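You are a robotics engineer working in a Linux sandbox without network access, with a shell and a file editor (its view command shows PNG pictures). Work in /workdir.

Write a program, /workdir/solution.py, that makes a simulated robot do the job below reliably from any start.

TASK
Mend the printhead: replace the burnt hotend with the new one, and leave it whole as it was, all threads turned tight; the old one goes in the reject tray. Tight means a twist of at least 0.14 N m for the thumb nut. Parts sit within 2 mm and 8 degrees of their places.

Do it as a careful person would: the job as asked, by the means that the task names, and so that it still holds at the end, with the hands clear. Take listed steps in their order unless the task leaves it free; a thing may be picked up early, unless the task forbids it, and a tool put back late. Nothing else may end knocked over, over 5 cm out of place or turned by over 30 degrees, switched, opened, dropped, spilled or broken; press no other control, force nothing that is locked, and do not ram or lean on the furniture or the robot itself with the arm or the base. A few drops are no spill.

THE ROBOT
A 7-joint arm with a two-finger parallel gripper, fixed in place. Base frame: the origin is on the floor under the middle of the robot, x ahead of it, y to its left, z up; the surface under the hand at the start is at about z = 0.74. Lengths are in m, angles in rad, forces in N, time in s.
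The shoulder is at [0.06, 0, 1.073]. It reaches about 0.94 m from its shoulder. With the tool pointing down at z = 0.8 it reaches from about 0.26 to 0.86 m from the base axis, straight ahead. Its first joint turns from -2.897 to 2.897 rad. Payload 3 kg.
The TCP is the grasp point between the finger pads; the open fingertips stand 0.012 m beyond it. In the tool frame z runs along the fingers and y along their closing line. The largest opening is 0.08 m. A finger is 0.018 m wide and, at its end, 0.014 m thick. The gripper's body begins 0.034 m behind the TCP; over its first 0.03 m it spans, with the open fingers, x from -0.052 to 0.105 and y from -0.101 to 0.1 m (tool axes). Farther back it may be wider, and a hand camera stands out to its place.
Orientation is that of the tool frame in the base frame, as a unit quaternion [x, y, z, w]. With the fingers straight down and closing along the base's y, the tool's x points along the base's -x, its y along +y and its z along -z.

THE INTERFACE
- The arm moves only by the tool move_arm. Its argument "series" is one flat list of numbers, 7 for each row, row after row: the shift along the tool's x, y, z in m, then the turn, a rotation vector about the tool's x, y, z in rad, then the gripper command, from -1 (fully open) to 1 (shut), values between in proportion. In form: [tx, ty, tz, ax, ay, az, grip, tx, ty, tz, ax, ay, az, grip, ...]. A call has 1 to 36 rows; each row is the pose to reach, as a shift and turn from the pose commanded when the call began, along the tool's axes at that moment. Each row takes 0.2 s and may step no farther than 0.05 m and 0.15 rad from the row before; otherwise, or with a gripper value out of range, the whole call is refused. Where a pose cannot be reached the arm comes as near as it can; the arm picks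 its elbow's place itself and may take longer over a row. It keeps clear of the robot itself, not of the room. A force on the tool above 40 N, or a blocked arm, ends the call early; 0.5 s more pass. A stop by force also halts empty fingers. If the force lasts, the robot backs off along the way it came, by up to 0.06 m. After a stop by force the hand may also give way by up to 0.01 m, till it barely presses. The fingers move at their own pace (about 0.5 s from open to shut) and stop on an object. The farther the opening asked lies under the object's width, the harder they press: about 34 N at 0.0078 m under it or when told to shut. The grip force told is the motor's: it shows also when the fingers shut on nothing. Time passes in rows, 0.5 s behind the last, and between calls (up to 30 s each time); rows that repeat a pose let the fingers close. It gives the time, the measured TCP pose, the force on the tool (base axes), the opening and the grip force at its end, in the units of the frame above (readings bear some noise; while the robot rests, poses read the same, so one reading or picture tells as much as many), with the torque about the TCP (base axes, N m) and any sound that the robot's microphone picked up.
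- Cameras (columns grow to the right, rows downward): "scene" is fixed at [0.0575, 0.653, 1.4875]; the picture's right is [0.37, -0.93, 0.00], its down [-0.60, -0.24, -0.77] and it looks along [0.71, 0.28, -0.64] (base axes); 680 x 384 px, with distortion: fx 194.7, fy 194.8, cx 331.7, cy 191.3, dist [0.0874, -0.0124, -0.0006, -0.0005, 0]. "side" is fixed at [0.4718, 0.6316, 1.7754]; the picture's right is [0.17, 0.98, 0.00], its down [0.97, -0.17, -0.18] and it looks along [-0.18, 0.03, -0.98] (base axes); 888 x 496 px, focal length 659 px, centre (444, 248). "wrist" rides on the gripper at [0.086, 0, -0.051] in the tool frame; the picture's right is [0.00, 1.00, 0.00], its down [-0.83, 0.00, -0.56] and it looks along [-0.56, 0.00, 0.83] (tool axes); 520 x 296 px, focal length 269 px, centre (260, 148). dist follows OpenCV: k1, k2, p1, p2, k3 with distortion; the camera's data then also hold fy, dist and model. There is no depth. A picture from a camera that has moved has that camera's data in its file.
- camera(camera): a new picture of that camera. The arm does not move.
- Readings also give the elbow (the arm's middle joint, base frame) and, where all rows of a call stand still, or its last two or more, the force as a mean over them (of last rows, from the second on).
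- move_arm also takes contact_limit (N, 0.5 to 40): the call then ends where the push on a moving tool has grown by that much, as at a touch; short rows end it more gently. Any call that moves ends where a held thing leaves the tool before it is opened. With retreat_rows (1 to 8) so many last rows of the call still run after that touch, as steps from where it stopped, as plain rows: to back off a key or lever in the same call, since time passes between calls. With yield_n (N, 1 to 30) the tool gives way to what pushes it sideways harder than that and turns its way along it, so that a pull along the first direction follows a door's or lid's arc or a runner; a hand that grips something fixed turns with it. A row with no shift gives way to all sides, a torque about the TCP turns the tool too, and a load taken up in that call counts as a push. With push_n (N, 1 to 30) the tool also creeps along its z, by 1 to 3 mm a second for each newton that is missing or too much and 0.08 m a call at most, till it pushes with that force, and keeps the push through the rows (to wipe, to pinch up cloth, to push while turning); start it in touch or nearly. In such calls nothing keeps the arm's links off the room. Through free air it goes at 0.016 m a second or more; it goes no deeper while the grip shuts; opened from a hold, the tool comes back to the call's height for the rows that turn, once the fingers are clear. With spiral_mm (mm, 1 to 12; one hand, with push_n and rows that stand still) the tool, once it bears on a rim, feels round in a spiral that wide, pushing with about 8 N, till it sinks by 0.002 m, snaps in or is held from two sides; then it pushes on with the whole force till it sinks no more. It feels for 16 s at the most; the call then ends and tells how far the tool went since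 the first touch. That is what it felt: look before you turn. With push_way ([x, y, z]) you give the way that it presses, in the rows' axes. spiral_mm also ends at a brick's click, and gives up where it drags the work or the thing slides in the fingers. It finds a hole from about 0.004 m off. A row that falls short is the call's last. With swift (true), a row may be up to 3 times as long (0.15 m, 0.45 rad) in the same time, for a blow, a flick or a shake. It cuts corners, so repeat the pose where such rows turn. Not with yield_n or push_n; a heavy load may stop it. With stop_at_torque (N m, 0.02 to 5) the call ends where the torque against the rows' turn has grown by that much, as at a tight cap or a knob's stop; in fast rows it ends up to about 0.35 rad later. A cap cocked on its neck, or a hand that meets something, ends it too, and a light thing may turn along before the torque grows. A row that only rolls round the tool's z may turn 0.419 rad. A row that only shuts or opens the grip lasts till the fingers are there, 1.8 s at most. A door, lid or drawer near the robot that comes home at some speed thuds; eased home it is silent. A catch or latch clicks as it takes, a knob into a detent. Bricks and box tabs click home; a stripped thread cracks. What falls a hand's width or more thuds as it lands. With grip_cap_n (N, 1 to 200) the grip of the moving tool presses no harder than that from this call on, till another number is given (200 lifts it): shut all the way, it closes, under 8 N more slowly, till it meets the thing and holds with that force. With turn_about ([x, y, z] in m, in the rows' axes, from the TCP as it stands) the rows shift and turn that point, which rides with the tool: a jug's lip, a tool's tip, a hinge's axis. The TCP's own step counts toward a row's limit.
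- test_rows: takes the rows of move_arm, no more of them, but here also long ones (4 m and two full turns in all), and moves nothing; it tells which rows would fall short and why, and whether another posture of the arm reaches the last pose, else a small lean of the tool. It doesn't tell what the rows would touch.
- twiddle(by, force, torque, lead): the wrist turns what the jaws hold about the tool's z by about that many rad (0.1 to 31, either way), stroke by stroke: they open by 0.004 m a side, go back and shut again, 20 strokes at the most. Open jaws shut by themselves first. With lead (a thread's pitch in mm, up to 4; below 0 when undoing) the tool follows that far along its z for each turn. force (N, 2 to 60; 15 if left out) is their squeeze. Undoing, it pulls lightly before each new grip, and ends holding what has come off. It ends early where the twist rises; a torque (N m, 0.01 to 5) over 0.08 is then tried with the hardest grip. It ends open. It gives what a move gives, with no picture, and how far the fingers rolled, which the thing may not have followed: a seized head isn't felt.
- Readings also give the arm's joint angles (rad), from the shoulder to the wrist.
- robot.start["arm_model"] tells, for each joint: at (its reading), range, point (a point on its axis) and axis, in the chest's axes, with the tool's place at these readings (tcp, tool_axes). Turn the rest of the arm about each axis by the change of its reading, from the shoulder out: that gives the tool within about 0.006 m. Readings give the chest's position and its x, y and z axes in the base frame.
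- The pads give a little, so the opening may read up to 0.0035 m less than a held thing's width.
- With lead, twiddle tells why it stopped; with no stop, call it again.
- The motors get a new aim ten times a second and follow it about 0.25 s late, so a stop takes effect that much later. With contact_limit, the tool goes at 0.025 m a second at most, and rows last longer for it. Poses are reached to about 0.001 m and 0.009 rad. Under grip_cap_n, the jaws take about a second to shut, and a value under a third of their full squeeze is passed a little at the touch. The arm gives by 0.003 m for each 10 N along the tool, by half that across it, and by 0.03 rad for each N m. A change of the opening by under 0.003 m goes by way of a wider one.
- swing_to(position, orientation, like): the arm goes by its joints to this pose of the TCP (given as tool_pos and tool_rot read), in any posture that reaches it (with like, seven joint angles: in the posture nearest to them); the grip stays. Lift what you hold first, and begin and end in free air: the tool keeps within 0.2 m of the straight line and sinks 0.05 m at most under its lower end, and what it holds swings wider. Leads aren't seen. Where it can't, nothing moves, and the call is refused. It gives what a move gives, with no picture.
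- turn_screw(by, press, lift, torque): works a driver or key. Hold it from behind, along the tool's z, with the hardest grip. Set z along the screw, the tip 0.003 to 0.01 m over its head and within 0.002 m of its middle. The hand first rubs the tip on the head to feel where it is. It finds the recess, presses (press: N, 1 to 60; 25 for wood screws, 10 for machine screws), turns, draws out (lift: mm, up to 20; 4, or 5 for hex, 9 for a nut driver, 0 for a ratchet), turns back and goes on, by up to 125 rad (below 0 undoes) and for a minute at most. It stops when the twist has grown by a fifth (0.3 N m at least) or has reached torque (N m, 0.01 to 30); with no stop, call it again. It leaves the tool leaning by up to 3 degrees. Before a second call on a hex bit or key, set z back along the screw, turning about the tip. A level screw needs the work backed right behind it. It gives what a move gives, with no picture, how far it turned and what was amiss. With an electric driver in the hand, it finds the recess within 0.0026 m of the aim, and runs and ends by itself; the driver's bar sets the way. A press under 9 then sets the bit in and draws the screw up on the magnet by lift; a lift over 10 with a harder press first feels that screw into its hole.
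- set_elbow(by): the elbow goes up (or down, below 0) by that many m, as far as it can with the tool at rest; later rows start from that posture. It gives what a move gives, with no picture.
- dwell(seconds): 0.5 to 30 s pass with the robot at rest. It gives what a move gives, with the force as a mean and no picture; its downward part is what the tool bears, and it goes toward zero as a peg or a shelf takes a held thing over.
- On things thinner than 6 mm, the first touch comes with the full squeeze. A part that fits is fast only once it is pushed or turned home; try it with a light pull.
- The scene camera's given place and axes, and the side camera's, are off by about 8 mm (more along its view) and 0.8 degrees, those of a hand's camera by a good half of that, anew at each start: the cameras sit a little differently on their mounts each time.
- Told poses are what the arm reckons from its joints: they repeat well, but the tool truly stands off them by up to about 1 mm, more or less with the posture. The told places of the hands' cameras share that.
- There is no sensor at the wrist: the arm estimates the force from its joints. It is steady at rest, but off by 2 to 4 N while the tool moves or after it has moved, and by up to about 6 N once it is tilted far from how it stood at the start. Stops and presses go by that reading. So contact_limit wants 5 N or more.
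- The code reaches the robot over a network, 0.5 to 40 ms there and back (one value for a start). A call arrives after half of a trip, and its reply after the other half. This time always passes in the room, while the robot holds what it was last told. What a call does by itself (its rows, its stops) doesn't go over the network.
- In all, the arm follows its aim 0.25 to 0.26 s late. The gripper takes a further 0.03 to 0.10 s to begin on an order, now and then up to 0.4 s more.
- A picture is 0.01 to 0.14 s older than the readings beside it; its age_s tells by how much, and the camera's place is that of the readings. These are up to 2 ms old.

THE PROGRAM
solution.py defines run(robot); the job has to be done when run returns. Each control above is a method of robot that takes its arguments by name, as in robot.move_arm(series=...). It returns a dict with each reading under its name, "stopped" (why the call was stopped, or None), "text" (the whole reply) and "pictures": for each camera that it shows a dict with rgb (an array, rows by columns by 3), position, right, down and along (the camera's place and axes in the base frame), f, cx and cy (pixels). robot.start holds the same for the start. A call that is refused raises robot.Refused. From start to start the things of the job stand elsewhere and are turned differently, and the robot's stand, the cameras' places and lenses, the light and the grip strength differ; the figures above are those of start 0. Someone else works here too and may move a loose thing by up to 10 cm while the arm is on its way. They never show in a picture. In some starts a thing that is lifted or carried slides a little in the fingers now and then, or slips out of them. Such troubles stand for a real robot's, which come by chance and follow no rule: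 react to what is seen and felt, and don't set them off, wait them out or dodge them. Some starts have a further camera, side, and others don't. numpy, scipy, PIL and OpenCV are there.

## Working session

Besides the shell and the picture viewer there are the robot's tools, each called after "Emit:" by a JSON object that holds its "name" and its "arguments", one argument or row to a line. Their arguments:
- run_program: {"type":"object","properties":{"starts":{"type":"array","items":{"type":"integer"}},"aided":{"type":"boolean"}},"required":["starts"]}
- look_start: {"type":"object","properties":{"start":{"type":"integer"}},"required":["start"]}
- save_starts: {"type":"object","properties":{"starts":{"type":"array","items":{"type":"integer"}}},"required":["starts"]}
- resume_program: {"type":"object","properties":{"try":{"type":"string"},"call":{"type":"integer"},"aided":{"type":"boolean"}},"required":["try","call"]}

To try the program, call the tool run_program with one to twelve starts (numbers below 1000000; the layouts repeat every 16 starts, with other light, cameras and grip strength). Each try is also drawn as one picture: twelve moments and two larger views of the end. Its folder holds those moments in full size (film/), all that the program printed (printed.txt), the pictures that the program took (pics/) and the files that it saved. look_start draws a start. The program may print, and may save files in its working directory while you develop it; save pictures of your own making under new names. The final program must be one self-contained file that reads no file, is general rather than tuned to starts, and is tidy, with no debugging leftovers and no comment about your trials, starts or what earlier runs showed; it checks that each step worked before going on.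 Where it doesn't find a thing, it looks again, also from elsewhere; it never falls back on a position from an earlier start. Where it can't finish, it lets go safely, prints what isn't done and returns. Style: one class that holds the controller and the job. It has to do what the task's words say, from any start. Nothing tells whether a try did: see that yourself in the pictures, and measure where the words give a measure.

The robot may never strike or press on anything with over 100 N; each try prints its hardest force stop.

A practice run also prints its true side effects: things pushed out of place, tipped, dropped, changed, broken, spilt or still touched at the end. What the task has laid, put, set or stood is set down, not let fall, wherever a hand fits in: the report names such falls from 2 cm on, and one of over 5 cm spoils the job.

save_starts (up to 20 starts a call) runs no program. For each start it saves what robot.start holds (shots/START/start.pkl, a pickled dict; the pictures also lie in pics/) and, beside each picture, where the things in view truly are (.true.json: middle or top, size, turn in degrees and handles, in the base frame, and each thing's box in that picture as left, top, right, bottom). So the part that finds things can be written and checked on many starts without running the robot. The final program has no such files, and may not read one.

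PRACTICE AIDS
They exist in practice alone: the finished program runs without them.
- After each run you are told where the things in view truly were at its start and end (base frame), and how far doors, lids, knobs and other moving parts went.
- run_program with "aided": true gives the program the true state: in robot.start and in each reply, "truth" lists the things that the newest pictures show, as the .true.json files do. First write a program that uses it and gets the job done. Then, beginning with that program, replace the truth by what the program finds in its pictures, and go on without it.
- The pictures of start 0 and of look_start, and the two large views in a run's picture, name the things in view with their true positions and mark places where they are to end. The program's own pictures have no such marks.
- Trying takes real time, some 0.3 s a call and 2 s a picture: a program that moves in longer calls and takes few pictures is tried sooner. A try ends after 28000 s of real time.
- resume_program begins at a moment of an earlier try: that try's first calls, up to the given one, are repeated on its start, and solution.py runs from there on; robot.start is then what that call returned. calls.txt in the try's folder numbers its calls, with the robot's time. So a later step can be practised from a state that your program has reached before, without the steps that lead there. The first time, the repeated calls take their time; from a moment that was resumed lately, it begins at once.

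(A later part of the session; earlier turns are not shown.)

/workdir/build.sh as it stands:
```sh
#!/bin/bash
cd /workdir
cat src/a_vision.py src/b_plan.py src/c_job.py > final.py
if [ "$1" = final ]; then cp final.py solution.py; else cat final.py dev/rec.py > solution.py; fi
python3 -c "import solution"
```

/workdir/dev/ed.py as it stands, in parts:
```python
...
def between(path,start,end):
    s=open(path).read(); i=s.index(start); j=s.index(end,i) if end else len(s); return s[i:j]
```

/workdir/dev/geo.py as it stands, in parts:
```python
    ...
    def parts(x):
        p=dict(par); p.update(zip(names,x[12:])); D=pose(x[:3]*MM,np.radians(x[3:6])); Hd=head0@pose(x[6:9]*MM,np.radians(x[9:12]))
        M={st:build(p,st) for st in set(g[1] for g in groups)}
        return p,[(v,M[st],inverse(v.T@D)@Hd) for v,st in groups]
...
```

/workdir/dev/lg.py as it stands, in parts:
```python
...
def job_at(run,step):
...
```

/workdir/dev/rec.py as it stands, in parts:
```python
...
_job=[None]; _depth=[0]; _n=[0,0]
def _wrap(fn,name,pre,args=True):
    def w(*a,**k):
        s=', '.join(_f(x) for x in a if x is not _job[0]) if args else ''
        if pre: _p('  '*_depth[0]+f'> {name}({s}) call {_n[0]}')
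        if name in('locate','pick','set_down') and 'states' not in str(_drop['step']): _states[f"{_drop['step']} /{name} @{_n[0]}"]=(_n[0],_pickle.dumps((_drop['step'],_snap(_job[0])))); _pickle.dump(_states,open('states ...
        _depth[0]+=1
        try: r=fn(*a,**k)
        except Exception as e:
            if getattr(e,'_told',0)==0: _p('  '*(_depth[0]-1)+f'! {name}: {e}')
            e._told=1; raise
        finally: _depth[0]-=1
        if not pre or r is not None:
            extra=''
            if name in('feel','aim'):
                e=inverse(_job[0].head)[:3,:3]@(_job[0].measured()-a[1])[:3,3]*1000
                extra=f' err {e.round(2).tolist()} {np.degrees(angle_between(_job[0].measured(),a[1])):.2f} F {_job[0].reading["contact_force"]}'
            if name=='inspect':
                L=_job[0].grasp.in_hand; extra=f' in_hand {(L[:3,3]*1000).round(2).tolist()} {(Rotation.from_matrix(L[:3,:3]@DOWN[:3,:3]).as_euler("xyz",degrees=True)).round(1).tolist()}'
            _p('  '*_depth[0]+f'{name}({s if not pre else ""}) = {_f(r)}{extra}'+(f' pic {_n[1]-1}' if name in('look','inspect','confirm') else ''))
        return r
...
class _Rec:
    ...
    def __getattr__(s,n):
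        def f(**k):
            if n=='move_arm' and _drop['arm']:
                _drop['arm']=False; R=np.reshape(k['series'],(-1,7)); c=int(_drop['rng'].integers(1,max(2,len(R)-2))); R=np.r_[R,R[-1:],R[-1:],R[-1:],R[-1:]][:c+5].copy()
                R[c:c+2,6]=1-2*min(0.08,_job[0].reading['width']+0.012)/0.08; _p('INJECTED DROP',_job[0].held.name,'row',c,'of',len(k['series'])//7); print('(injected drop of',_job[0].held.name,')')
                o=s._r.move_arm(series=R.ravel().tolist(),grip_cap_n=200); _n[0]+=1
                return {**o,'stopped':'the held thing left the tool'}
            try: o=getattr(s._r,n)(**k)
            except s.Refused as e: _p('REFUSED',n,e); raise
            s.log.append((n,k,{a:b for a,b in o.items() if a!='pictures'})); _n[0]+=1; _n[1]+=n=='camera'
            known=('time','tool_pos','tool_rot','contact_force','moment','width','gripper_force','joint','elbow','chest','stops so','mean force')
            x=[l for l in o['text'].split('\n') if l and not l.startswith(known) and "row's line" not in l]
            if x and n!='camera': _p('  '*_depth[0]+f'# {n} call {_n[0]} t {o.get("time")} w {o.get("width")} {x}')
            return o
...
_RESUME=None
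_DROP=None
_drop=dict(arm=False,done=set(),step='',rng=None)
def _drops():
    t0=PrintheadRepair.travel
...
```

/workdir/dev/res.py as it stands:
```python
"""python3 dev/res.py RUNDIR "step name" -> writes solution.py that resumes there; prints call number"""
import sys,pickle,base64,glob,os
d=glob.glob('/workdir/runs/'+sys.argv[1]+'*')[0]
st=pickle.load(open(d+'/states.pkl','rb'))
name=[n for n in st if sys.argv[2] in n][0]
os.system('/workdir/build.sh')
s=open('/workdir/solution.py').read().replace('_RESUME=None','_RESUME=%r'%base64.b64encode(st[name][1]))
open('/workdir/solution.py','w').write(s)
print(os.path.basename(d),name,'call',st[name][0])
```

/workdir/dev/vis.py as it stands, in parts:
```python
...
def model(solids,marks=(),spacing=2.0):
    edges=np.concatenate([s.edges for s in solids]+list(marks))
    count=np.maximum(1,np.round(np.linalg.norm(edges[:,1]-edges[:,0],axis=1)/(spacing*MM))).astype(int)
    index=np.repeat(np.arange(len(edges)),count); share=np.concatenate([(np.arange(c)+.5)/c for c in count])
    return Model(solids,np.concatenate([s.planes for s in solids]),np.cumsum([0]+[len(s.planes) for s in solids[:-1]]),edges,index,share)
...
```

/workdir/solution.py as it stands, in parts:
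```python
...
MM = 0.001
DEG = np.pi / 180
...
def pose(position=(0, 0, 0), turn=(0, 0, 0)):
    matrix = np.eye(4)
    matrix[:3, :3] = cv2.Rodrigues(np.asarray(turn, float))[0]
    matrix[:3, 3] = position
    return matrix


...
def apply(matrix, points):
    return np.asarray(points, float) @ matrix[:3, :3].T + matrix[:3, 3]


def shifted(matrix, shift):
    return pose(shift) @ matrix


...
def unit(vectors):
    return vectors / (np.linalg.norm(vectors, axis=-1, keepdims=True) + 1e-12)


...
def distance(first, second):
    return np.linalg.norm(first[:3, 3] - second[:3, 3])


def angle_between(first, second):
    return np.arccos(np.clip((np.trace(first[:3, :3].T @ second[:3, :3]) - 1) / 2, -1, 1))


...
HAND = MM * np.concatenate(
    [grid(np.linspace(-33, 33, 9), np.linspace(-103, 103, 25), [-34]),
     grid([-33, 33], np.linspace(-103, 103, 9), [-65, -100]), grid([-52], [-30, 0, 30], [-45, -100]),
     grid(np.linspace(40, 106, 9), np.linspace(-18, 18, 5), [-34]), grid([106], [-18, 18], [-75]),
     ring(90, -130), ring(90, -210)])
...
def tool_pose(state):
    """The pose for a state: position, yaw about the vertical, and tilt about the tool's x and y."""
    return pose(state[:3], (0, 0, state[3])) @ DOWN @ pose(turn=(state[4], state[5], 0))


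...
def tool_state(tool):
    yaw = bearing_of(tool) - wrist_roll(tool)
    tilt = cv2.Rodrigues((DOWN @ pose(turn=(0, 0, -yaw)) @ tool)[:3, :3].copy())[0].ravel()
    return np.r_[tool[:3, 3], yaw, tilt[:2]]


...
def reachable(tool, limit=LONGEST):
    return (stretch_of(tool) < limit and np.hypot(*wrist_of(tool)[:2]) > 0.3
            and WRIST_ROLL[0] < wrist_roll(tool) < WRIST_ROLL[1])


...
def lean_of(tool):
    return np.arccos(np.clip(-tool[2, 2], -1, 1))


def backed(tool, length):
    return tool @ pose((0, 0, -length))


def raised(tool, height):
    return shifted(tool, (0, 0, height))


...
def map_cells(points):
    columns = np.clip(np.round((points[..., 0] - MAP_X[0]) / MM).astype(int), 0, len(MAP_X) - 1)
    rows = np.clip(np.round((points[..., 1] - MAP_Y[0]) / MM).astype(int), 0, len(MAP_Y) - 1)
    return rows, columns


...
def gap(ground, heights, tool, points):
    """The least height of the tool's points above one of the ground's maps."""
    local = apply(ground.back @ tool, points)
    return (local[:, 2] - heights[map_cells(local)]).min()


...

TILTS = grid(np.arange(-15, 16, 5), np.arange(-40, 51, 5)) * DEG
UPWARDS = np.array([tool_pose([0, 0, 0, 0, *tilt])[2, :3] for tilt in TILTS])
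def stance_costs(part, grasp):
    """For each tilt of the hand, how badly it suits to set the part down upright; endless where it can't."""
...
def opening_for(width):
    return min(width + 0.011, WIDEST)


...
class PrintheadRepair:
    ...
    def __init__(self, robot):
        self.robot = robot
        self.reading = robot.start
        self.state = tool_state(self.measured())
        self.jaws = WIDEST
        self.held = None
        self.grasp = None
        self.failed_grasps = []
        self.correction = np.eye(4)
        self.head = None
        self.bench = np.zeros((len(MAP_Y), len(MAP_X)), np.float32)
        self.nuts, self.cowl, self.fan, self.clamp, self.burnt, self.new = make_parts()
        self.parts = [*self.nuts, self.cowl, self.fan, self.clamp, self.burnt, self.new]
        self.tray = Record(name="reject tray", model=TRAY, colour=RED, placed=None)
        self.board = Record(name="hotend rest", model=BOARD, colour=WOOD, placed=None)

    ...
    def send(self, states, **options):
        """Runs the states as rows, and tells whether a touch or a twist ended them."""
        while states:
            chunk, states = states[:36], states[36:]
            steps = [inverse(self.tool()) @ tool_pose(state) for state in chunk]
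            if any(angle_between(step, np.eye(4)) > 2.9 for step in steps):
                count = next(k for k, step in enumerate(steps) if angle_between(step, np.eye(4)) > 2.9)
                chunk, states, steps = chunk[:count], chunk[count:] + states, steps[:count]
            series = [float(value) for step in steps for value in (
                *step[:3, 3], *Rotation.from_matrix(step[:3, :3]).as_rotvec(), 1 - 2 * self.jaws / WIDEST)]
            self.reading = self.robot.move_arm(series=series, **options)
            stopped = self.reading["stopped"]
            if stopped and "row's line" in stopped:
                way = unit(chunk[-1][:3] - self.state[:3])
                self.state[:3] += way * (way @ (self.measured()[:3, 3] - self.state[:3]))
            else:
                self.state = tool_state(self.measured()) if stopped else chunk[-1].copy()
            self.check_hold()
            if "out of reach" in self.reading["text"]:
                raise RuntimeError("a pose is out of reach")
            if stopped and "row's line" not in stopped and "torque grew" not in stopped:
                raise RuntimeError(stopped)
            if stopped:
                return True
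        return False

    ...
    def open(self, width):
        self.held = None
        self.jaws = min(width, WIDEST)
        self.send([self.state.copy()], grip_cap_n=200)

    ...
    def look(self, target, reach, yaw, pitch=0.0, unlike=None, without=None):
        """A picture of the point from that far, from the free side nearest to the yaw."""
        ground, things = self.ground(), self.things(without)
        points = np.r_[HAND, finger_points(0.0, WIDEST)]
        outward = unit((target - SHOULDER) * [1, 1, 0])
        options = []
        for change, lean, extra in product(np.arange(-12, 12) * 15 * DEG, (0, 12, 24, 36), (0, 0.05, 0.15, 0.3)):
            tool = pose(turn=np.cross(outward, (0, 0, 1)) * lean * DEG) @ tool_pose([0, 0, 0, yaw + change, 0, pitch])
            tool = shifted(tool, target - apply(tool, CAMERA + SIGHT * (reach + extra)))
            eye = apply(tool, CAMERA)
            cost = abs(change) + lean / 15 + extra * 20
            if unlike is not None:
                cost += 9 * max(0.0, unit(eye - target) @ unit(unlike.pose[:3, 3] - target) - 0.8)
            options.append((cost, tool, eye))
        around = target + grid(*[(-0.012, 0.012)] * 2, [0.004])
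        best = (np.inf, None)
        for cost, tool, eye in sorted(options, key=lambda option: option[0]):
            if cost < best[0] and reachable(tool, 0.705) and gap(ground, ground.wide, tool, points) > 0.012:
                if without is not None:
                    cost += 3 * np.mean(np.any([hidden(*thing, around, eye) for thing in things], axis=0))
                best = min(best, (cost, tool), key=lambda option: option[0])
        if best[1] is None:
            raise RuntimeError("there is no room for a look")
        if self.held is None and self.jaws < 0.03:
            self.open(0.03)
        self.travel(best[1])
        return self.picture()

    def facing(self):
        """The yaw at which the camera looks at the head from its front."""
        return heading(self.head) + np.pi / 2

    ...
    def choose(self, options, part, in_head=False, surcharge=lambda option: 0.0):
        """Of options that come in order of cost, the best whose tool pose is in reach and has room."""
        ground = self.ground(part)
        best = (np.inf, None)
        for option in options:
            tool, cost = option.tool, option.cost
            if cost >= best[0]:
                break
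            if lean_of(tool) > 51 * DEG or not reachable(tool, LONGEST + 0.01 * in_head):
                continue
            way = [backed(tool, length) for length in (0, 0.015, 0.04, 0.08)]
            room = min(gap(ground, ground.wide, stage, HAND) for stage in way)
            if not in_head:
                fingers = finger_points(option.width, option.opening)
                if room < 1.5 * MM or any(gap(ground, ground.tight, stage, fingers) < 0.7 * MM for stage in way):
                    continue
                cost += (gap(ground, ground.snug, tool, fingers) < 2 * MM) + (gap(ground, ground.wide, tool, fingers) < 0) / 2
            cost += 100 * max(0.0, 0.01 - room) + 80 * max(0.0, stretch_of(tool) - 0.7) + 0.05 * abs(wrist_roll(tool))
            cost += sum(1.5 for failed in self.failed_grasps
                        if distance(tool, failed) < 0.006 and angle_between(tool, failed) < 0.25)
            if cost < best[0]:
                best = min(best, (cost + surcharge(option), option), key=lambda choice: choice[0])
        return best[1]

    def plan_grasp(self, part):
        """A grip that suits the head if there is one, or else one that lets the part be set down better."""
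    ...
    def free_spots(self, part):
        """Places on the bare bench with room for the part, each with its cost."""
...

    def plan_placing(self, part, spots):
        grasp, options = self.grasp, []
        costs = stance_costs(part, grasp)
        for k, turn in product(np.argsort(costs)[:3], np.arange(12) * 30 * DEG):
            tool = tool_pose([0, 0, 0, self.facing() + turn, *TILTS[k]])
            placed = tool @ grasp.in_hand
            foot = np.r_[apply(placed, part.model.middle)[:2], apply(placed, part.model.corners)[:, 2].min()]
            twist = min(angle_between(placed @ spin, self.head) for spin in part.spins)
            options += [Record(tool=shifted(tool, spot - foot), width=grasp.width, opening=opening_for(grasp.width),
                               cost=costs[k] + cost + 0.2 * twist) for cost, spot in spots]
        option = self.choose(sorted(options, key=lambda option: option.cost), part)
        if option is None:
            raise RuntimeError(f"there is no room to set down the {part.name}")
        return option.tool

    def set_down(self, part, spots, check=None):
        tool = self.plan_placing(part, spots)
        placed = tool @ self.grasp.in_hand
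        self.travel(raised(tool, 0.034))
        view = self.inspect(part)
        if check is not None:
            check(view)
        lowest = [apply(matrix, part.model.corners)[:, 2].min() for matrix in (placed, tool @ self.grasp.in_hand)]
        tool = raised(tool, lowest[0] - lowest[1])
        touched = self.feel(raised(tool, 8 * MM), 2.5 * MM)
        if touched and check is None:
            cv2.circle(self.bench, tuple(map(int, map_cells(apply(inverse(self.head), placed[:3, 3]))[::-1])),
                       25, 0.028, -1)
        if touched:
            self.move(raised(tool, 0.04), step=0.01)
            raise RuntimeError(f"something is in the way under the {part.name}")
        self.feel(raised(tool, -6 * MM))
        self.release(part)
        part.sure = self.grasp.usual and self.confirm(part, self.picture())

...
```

```bash
cd /workdir && cat > /tmp/e.py <<'EOF'
from dev.ed import *
old=between(C,'    def plan_placing(self, part, spots):','    def set_down(self')
sub(C,[
(old,'''    def plan_placing(self, part, spots):
        """Where to set the part down; one that does not come upright yet needs room for the next grip."""
        grasp, ground, options = self.grasp, self.ground(part), []
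        costs = stance_costs(part, grasp)
        for k, turn in product(np.argsort(costs)[:3], np.arange(12) * 30 * DEG):
            tool = tool_pose([0, 0, 0, self.facing() + turn, *TILTS[k]])
            placed = max((tool @ grasp.in_hand @ twin for twin in part.twins), key=lambda twin: twin[2, 2])
            foot = np.r_[apply(placed, part.model.middle)[:2], apply(placed, part.model.corners)[:, 2].min()]
            twist = min(angle_between(placed @ spin, self.head) for spin in part.spins)
            ahead = max(0.0, tool[:3, 2] @ self.head[:3, 1] - 0.5)
            options += [Record(tool=shifted(tool, spot - foot), width=grasp.width, opening=opening_for(grasp.width),
                               cost=costs[k] + cost + 0.2 * twist + 4 * ahead, spot=spot, up=placed[:3, 2])
                        for cost, spot in spots]

        def hindrance(option):
            yaw = np.arctan2(-option.up[1], -option.up[0])
            grips = [tool_pose([*option.spot + slip * option.up * [1, 1, 0] + (0, 0, 0.014), yaw + turn, 0, -20 * DEG])
                     for slip, turn in product((-0.02, 0.03), (-0.25, 0.25))]
            return 0 if option.up[2] > 0.9 else sum(
                not reachable(grip) or gap(ground, ground.wide, grip, HAND) < 2 * MM for grip in grips)

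        option = self.choose(sorted(options, key=lambda option: option.cost), part, surcharge=hindrance)
        if option is None:
            raise RuntimeError(f"there is no room to set down the {part.name}")
        return option.tool

'''),
("if lean_of(tool) > 51 * DEG","if lean_of(tool) > 56 * DEG"),
('''        self.failed_grasps = []
''','''        self.failed_grasps = []
        self.unreached = []
'''),
('''                raise RuntimeError("a pose is out of reach")''','''                self.unreached.append(tool_pose(chunk[-1]))
                raise RuntimeError("a pose is out of reach")'''),
('''            cost += sum(1.5 for failed in self.failed_grasps
                        if distance(tool, failed) < 0.006 and angle_between(tool, failed) < 0.25)
''','''            cost += 1.5 * count_near(tool, self.failed_grasps, 0.006) + 3 * count_near(tool, self.unreached, 0.1)
'''),
('''            if cost < best[0] and reachable(tool, 0.705) and gap(ground, ground.wide, tool, points) > 0.012:
''','''            if cost < best[0] and reachable(tool, 0.705) and gap(ground, ground.wide, tool, points) > 0.012:
                cost += 3 * count_near(tool, self.unreached, 0.1)
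'''),
])
sub(B,[
('np.arange(-40, 51, 5)','np.arange(-40, 56, 5)'),
('''def backed(tool, length):''','''def count_near(tool, others, within):
    return sum(distance(tool, other) < within and angle_between(tool, other) < 0.25 for other in others)


def backed(tool, length):'''),
])
s=open('dev/rec.py').read()
s=s.replace("""        def f(**k):
            if n=='move_arm'""","""        def f(**k):
            if _job[0].reading.get('time',0)-s.start.get('time',0)>_LIMIT: raise KeyError('dev time limit')
            if n=='move_arm'""").replace("_DROP=None\n","_DROP=None\n_LIMIT=1500\n").replace(" and 'states' not in str(_drop['step'])","")
open('dev/rec.py','w').write(s)
s=open('dev/res.py').read()
s=s.replace("open('/workdir/solution.py','w')","s=s.replace('_LIMIT=1500','_LIMIT='+(sys.argv[3] if len(sys.argv)>3 else '400'))\nopen('/workdir/solution.py','w')")
open('dev/res.py','w').write(s)
EOF
PYTHONPATH=. python3 /tmp/e.py && ./build.sh && cat > dev/t11.py <<'EOF'
"""offline regrasp sequences"""
import sys,time
from dev.lg import *
run,step,idx,n=sys.argv[1],sys.argv[2],int(sys.argv[3]),int(sys.argv[4])
rng=np.random.default_rng(0)
def settle(J,part,T,name):
    tilt=np.degrees(np.arccos(np.clip(T[2,2],-1,1)))
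    if 'nut' in name: new=0 if tilt<18 else 180 if tilt>125 else 89
    elif name=='fan': new=0 if tilt<78 else 90 if tilt<102 else 180
    elif name=='clamp': new=0 if tilt<42 else 90 if tilt<132 else 180
    else: new=0 if tilt<78 else 90 if tilt<98 else 180
    ax=unit(np.cross([0,0,1],T[:3,2])); c=apply(T,part.model.middle)
    U=pose(c,ax*(new-tilt)*DEG)@pose(-c)@T
    return raised(U,J.head[2,3]-apply(U,part.model.corners)[:,2].min()),tilt
for k in range(n):
    J=job_at(run,step); part=J.parts[idx]; J.held=None; part.sure=False; part.seated=False
    lie=part.lies[1+k%(len(part.lies)-1)]; G=J.ground(part)
    while True:
        T=J.head@pose((rng.uniform(-.13,.13),rng.uniform(-.16,.03),0),(0,0,rng.uniform(0,6.3)))@lie; T=raised(T,J.head[2,3]-apply(T,part.model.corners)[:,2].min())
        if G.tight[map_cells(apply(G.back@T,part.model.points))].max()==0: break
    part.placed,part.sure=T,True; out=[str((apply(G.back,T[:3,3])[:2]*1000).round())+' tilt %.0f'%np.degrees(np.arccos(T[2,2]))]; t0=time.time()
    for _ in range(6):
        try:
            J.held=None; g=J.plan_grasp(part)
            if g.usual: out.append('OK'); break
            J.held,J.grasp=part,g; tool=J.plan_placing(part,J.free_spots(part))
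        except RuntimeError as e: out.append(str(e)); break
        part.placed,tilt=settle(J,part,tool@g.in_hand,part.name)
        out.append('[w%.0f c%.1f %.0f>%.0f: %.0f]'%(g.width*1e3,g.cost,np.degrees(tool_state(g.tool)[5]),np.degrees(tool_state(tool)[5]),tilt))
    print(part.name,*out,'%.0fs'%(time.time()-t0),flush=True)
EOF
(timeout 550 python3 -m dev.t11 018_start13 "fit the rear" 1 6 > /tmp/o1 &  timeout 550 python3 -m dev.t11 018_start6 "fit the fan" 3 6 > /tmp/o2; timeout 200 python3 -m dev.t11 018_start9 "fit the clamp" 4 6 >> /tmp/o2; wait); cat /tmp/o1 /tmp/o2
```

```text
rear thumb nut [  36. -109.] tilt 77 [w21 c0.3 -10>55: 12] OK 0s
rear thumb nut [-126.   -5.] tilt 180 [w21 c1.3 -10>50: 120] [w21 c0.1 0>55: 34] [w21 c0.1 0>55: 34] [w21 c0.1 0>55: 34] [w21 c0.1 0>55: 34] [w21 c0.1 0>55: 34] 15s
rear thumb nut [113.  -5.] tilt 77 [w21 c1.7 -10>55: 12] OK 1s
rear thumb nut [  93. -154.] tilt 180 [w21 c1.5 -20>50: 110] [w21 c0.1 0>55: 34] [w21 c0.1 0>55: 34] [w21 c0.1 0>55: 34] [w21 c0.1 0>55: 34] [w21 c0.1 0>55: 34] 17s
rear thumb nut [-84.   4.] tilt 77 [w21 c1.9 -20>55: 2] OK 1s
rear thumb nut [-98. -33.] tilt 180 [w21 c1.3 -10>50: 120] [w21 c0.1 0>55: 34] [w21 c0.1 0>55: 34] [w21 c0.1 0>55: 34] [w21 c0.1 0>55: 34] [w21 c0.1 0>55: 34] 13s
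fan [113.  -5.] tilt 90 [w40 c1.2 -10>55: 25] OK 3s
fan [-52. -80.] tilt 180 [w40 c0.8 -10>55: 114] [w40 c1.0 -20>55: 104] [w40 c1.0 -20>55: 104] [w40 c1.0 -20>55: 104] [w40 c1.0 -20>55: 104] [w40 c1.0 -20>55: 104] 36s
fan [-98. -33.] tilt 90 [w40 c1.0 -20>50: 20] OK 2s
fan [ 112. -138.] tilt 90 [w40 c0.3 -10>50: 30] OK 3s
fan [111.  24.] tilt 180 [w40 c1.0 -10>55: 114] [w40 c1.0 -20>55: 104] [w40 c1.0 -20>55: 104] [w40 c1.0 -20>55: 104] [w40 c1.0 -20>55: 104] [w40 c1.0 -20>55: 104] 33s
fan [95. 26.] tilt 90 [w40 c0.6 0>55: 35] OK 3s
clamp [  36. -109.] tilt 90 [w44 c1.0 -20>45: 25] OK 2s
clamp [113.  -5.] tilt 180 [w12 c2.6 12>-35: 131] [w12 c0.6 -20>45: 25] [w44 c0.1 0>0: 0] [w44 c0.1 0>0: 0] [w44 c0.1 0>0: 0] [w44 c0.1 0>0: 0] 6s
clamp [  93. -154.] tilt 90 [w44 c1.7 -20>45: 25] [w12 c0.2 0>0: 0] [w12 c0.2 0>0: 0] [w12 c0.2 0>0: 0] [w12 c0.2 0>0: 0] [w12 c0.2 0>0: 0] 4s
clamp [ 30. -87.] tilt 90 [w44 c1.0 -20>45: 25] OK 2s
clamp [ 49. -86.] tilt 180 [w12 c1.5 -20>55: 105] [w12 c0.6 -20>50: 20] [w44 c0.1 0>0: 0] [w44 c0.1 0>0: 0] [w44 c0.1 0>0: 0] [w44 c0.1 0>0: 0] 6s
clamp [ 25. -96.] tilt 90 [w44 c0.8 -10>45: 35] OK 2s
```

```bash
cd /workdir; wc -l src/*.py; cat src/b_plan.py
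```

```text
  531 src/a_vision.py
  284 src/b_plan.py
  763 src/c_job.py
 1578 total


# ---------------------------------------------------------------- the arm and the hand

BENCH = 0.74
SHOULDER = np.array([0.06, 0.0, 1.073])
LONGEST = 0.715
WRIST_ROLL = (-3.35, 1.8)
TIP = 12.7 * MM
WIDEST = 0.08
DOWN = pose(turn=(0, np.pi, 0))
HALF_TURN = pose(turn=(0, 0, np.pi))
CAMERA = np.array([0.086, 0.0, -0.05])
SIGHT = np.array([-0.56, 0.0, 0.83])


def grid(*spans):
    return np.stack(np.meshgrid(*spans), -1).reshape(-1, len(spans))


def ring(radius, z):
    return [(radius * np.cos(a), radius * np.sin(a), z) for a in np.arange(0, 2 * np.pi, 0.2)]


HAND = MM * np.concatenate(
    [grid(np.linspace(-33, 33, 9), np.linspace(-103, 103, 25), [-34]),
     grid([-33, 33], np.linspace(-103, 103, 9), [-65, -100]), grid([-52], [-30, 0, 30], [-45, -100]),
     grid(np.linspace(40, 106, 9), np.linspace(-18, 18, 5), [-34]), grid([106], [-18, 18], [-75]),
     ring(90, -130), ring(90, -210)])


def finger_points(width, opening):
    """Points on the fingers' lower faces, over their whole way from the opening to the width."""
    across = np.linspace(-9 * MM, 9 * MM, 7)
    ends = grid(across, np.linspace(width / 2, opening / 2 + 14 * MM, 8), [TIP])
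    backs = grid(across, [opening / 2 + 14 * MM], np.linspace(-0.034, TIP, 9))
    backs[:, 1] += 0.4 * (TIP - backs[:, 2])
    finger = np.r_[ends, backs]
    return np.r_[finger, finger * [1, -1, 1]]


def tool_pose(state):
    """The pose for a state: position, yaw about the vertical, and tilt about the tool's x and y."""
    return pose(state[:3], (0, 0, state[3])) @ DOWN @ pose(turn=(state[4], state[5], 0))


def path_through(tools):
    """Closely spaced poses on the way through these."""
    states = [tool_state(tool) for tool in tools]
    return [tool_pose(state) for start, end in zip(states, states[1:]) for state in np.linspace(
        start, end, int(np.linalg.norm(end[:3] - start[:3]) / 0.01 + np.linalg.norm(end[3:] - start[3:]) / 0.1) + 2)]


def wrist_of(tool):
    return tool[:3, 3] - 0.207 * tool[:3, 2] - SHOULDER


def bearing_of(tool):
    wrist = wrist_of(tool)
    return np.arctan2(wrist[1], wrist[0])


def wrist_roll(tool):
    middle = np.mean(WRIST_ROLL)
    return middle + (bearing_of(tool) - heading(tool @ DOWN) - middle + np.pi) % (2 * np.pi) - np.pi


def tool_state(tool):
    yaw = bearing_of(tool) - wrist_roll(tool)
    tilt = cv2.Rodrigues((DOWN @ pose(turn=(0, 0, -yaw)) @ tool)[:3, :3].copy())[0].ravel()
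    return np.r_[tool[:3, 3], yaw, tilt[:2]]


def stretch_of(tool):
    """How far the arm has to stretch from its shoulder to its wrist."""
    wrist = wrist_of(tool)
    along = wrist @ tool[:3, 2]
    return np.hypot(along, np.linalg.norm(wrist - along * tool[:3, 2]) - 0.088)


def reachable(tool, limit=LONGEST):
    return (stretch_of(tool) < limit and np.hypot(*wrist_of(tool)[:2]) > 0.3
            and WRIST_ROLL[0] < wrist_roll(tool) < WRIST_ROLL[1])


def drawn_in(tool):
    """The pose moved towards the robot, to where the hand can take any turn."""
    outward = (tool[:3, 3] - SHOULDER) * [1, 1, 0]
    return shifted(tool, -unit(outward) * max(0.0, np.linalg.norm(outward) - 0.6))


def lean_of(tool):
    return np.arccos(np.clip(-tool[2, 2], -1, 1))


def count_near(tool, others, within):
    return sum(distance(tool, other) < within and angle_between(tool, other) < 0.25 for other in others)


def backed(tool, length):
    return tool @ pose((0, 0, -length))


def raised(tool, height):
    return shifted(tool, (0, 0, height))


# ---------------------------------------------------------------- the height map, in the head's frame

MAP_X = np.arange(-450, 450) * MM
MAP_Y = np.arange(-400, 350) * MM


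def map_cells(points):
    columns = np.clip(np.round((points[..., 0] - MAP_X[0]) / MM).astype(int), 0, len(MAP_X) - 1)
    rows = np.clip(np.round((points[..., 1] - MAP_Y[0]) / MM).astype(int), 0, len(MAP_Y) - 1)
    return rows, columns


def disc(radius):
    return cv2.getStructuringElement(cv2.MORPH_ELLIPSE, (2 * radius + 1,) * 2)


def chart_bench(views, head, things):
    """Heights of all but the known things: none on bare wood, a slope for the leaflet, a step elsewhere."""
    points = apply(head, grid(MAP_X, MAP_Y, [0.0])).reshape(len(MAP_Y), len(MAP_X), 3)
    bare = np.zeros(points.shape[:2], bool)
    paper = np.zeros_like(bare)
    for view in views:
        known, covered = silhouettes(view, things, 4), silhouettes(view, view.fingers, 5)
        wood = cv2.morphologyEx(((view.labels == WOOD) | known).astype(np.uint8), cv2.MORPH_CLOSE, disc(1))
        sheet = cv2.morphologyEx(((view.labels == STEEL) & ~known & ~covered).astype(np.uint8),
                                 cv2.MORPH_OPEN, disc(3))
        pixels = project(view, points).astype(np.float32)
        bare |= cv2.remap(cv2.erode(wood * ~covered, disc(1)), pixels, None, cv2.INTER_NEAREST) > 0
        paper |= cv2.remap(sheet, pixels, None, cv2.INTER_NEAREST) > 0
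    behind = np.maximum.accumulate(paper & (MAP_Y > 0.03)[:, None], axis=0).astype(np.uint8)
    behind = cv2.morphologyEx(behind, cv2.MORPH_CLOSE, np.ones((1, 121), np.uint8))
    return np.maximum(~bare * 0.028, np.minimum(2 * MM * behind.cumsum(0), 0.28)).astype(np.float32)


def add_things(bench, head, things):
    heights = np.zeros_like(bench)
    solids = [apply(inverse(head) @ placed, solid.corners) for model, placed in things for solid in model.solids]
    for corners in sorted(solids, key=lambda corners: corners[:, 2].max()):
        hull = cv2.convexHull(np.stack(map_cells(corners)[::-1], 1).astype(np.int32))
        cv2.fillConvexPoly(heights, hull, float(corners[:, 2].max()))
    heights = np.maximum(heights, bench)
    return Record(back=inverse(head), exact=heights, tight=cv2.dilate(heights, disc(1)),
                  snug=cv2.dilate(heights, disc(3)), wide=cv2.dilate(heights, disc(5)))


def gap(ground, heights, tool, points):
    """The least height of the tool's points above one of the ground's maps."""
    local = apply(ground.back @ tool, points)
    return (local[:, 2] - heights[map_cells(local)]).min()


# ---------------------------------------------------------------- the parts and the ways to hold them

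THREAD_PITCH = 0.8 * MM
THREAD_LENGTH = 4.9 * MM
TIGHT = 0.28


def turns(axis, count, whole=2 * np.pi):
    return [pose(turn=np.eye(3)[axis] * whole * k / count) for k in range(count)]


def pinch(centre, axis, width, depths, flat=True, cost=0.0):
    """A way to grip, in mm: where, the closing line, and how far beyond that point the fingertips may go."""
    return Record(centre=np.multiply(centre, MM), axis=np.asarray(axis, float), width=width * MM,
                  depths=np.multiply(depths, MM), flat=flat, cost=cost)


def round_pinches(centre, axis, width, depths, cost=0.0):
    return [pinch(centre, turn[:3, 0], width, depths, False, cost) for turn in turns(axis, 24, np.pi)]


def make_part(name, model, colour, seat, grip, width, squeeze, entry, pinches, lies, twins,
              across=np.pi / 2, short=0.0, shallower=0.0, spins=1, rolls=False):
    """A part of the head, in mm.

    grip is where the fingertips go on it, and across the hand's yaw there; in the head they stay
    shallower by so much. It meets its guides entry above its seat, and is let go short above it.
    lies are the ways that it may lie, and twins the turns that leave its shape the same.
    """
    tool = pose(np.multiply(grip, MM) + [0, 0, TIP], (0, 0, across)) @ DOWN
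    return Record(name=name, model=model, colour=colour, seat=pose(np.multiply(seat, MM)), grip=tool,
                  width=width * MM, squeeze=squeeze, entry=entry * MM, short=short * MM,
                  shallower=shallower * MM, pinches=pinches, lies=lies, twins=twins, spins=turns(2, spins),
                  rolls=rolls, placed=None, seated=False, sure=False)


def make_parts():
    x, y, z = np.eye(3)
    nuts = [make_part(name, NUT, BLACK, (*stud, 46.4), (0, 0, 16.8), 21.4, 20, 10.6,
                      round_pinches((0, 0, 23), 2, 21.4, (8, 6, 4.5)) + round_pinches((0, 0, 19), 2, 21.4, (4.5,), 1),
                      [np.eye(4), pose(turn=77 * DEG * x), pose(turn=np.pi * x)], turns(2, 12),
                      short=THREAD_LENGTH / MM, spins=12)
            for name, stud in zip(("front thumb nut", "rear thumb nut"), STUDS)]
    cowl = make_part("cowl", COWL, TEAL, (0, 0, 42), (0, 0, 5.3), 52.8, 20, 15,
                     [pinch((0, offset, 9.5), x, 52.8, (4, 0), cost=abs(offset) / 10) for offset in (0, 5, -5)],
                     turns(0, 2), turns(2, 2))
    fan = make_part("fan", FAN, BLACK, (0, -7, 47.3), (0, 0, 2.5), 39.6, 18, 6.7,
                    [pinch(5 * z + offset * np.cross(axis, z), axis, 39.6, (2.5, 0, -3), cost=abs(offset) / 30)
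                     for axis in (x, y) for offset in (0, 14, -14)] + [pinch((0, 0, 5), z, 10, (2.5, 0))],
                    turns(0, 4), turns(2, 4))
    clamp = make_part("clamp", CLAMP, ORANGE, (0, 21, 37), (2.5, 0, 8), 11.8, 18, 10.4,
                      [pinch((0, 0, 6.5), x, 43.8, (3, 0, -3))]
                      + [pinch((offset, 0, 6.5), axis, width, (3, 0, -3), cost=abs(offset) / 30)
                         for offset in (2.5, 15, -15) for axis, width in ((y, 11.8), (z, 13))],
                      turns(0, 4), turns(2, 2), across=0.0, short=2.8, shallower=2.4)
    holds = [pinch((0, -0.9, 0), y, 62.2, (5, 2.5, -4.3), cost=0.6)]
    holds += [pinch((0, offset, 0), axis, width, (3, 0), cost=cost)
              for offset, cost in ((-21.5, 0.4), (-26.5, 0.8)) for axis, width in ((x, 20), (z, 15.6))]
    for offset, width in ((-5, 22), (3, 22), (10, 22), (16, 22), (23.5, 16)):
        holds += round_pinches((0, offset, 0), 1, width, (4, 2.5), abs(offset + 5) / 30)
    burnt, new = (make_part(name, model, colour, (0, 0, 36), (0, -5, -3.2), 22, 32, 6, holds,
                            turns(1, 6, np.pi), turns(1, 2), rolls=True)
                  for name, model, colour in (("burnt hotend", BURNT_HOTEND, BLACK), ("new hotend", NEW_HOTEND, RED)))
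    return nuts, cowl, fan, clamp, burnt, new


def rests_of(model, lies, floors, count=24):
    """The model in each of its lies, at several yaws, with its lowest point on each floor."""
    turned = [spin @ lie for lie in lies for spin in turns(2, count)]
    return [raised(rest, floor - apply(rest, model.corners)[:, 2].min()) for floor in floors for rest in turned]


def usual_grasps(part):
    """The grips in which the part can go into the head or come out of it."""
    lift = part.shallower if part.seated else 0.0
    grips = [spin @ raised(part.grip, lift) @ flip for spin in part.spins for flip in (np.eye(4), HALF_TURN)]
    return [Record(tool=part.placed @ grip, in_hand=inverse(grip), width=part.width,
                   opening=opening_for(part.width), cost=0.0, usual=True) for grip in grips]


def other_grasps(part):
    """Any grips on the part where it lies, the most promising first; it is taken to turn square to the pads."""
    ways = []
    for hold in part.pinches:
        axis = part.placed[:3, :3] @ hold.axis
        lines = [axis] if abs(axis[2]) < 0.27 else []
        if hold.flat and 0.05 < abs(axis[2]) < 0.5:
            lines.append(unit(axis * [1, 1, 0]))
        skews = (0, 6, -6, 12, -12) if hold.width > 0.03 else (0, 12, -12, 24, -24)
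        ways += [(hold.cost + 0.5 * rank + 3 * abs(line[2]) + 0.02 * abs(pitch) + 0.04 * abs(skew) + 0.1 * abs(slide)
                  + (6 - play) / 6, hold, axis, line, skew * DEG, sign, pitch * DEG, slide * MM, depth, play * MM)
                 for line, skew, sign, pitch, slide, (rank, depth), play in product(
                     lines, skews, SIDES, (-20, -10, 0, 12, 24, 32, 40, 47), (0, 4, -4) if hold.flat else (0,),
                     enumerate(hold.depths), (5.5, 3))]
    for cost, hold, axis, line, skew, sign, pitch, slide, depth, play in sorted(ways, key=lambda way: way[0]):
        centre, line = apply(part.placed, hold.centre), apply(pose(turn=(0, 0, skew)), line)
        tool, along = pose(centre), unit(line * line[2] - [0, 0, 1])
        tool[:3, :3] = np.c_[np.cross(sign * line, along), sign * line, along]
        tool = tool @ pose(turn=(0, pitch, 0))
        tool = tool @ pose((slide, 0, depth - TIP + hold.width / 2 * abs(axis @ tool[:3, 2])))
        if abs(slide) + hold.width / 2 * abs(axis @ tool[:3, 0]) > 9 * MM or not reachable(tool):
            continue
        x, y, z = apply(inverse(tool) @ part.placed, part.model.points).T
        between = y[(np.abs(x) < 10.5 * MM) & (z < TIP)]
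        if len(between) and np.ptp(between) + 2 * play < WIDEST:
            tool = tool @ pose((0, (between.min() + between.max()) / 2, 0))
            squared = pose(centre, np.cross(axis, line)) @ pose(-centre) @ part.placed
            yield Record(tool=tool, in_hand=inverse(tool) @ squared, width=min(hold.width, np.ptp(between)),
                         opening=np.ptp(between) + 2 * play, cost=cost, usual=False)


TILTS = grid(np.arange(-15, 16, 5), np.arange(-40, 56, 5)) * DEG
UPWARDS = np.array([tool_pose([0, 0, 0, 0, *tilt])[2, :3] for tilt in TILTS])


def stance_costs(part, grasp):
    """For each tilt of the hand, how badly it suits to set the part down upright; endless where it can't."""
    bottom = (apply(grasp.in_hand, part.model.corners) @ UPWARDS.T).min(0)
    fingers = (finger_points(grasp.width, grasp.width + 0.01) @ UPWARDS.T).min(0)
    clear = (fingers > bottom + 1.5 * MM) & ((HAND @ UPWARDS.T).min(0) > bottom + 5 * MM)
    upright = np.max([UPWARDS @ (grasp.in_hand @ twin)[:3, 2] for twin in part.twins], axis=0)
    return np.where(clear, 6 * np.arccos(np.clip(upright, -1, 1)) + np.linalg.norm(TILTS, axis=1), np.inf)


def opening_for(width):
    return min(width + 0.011, WIDEST)
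```

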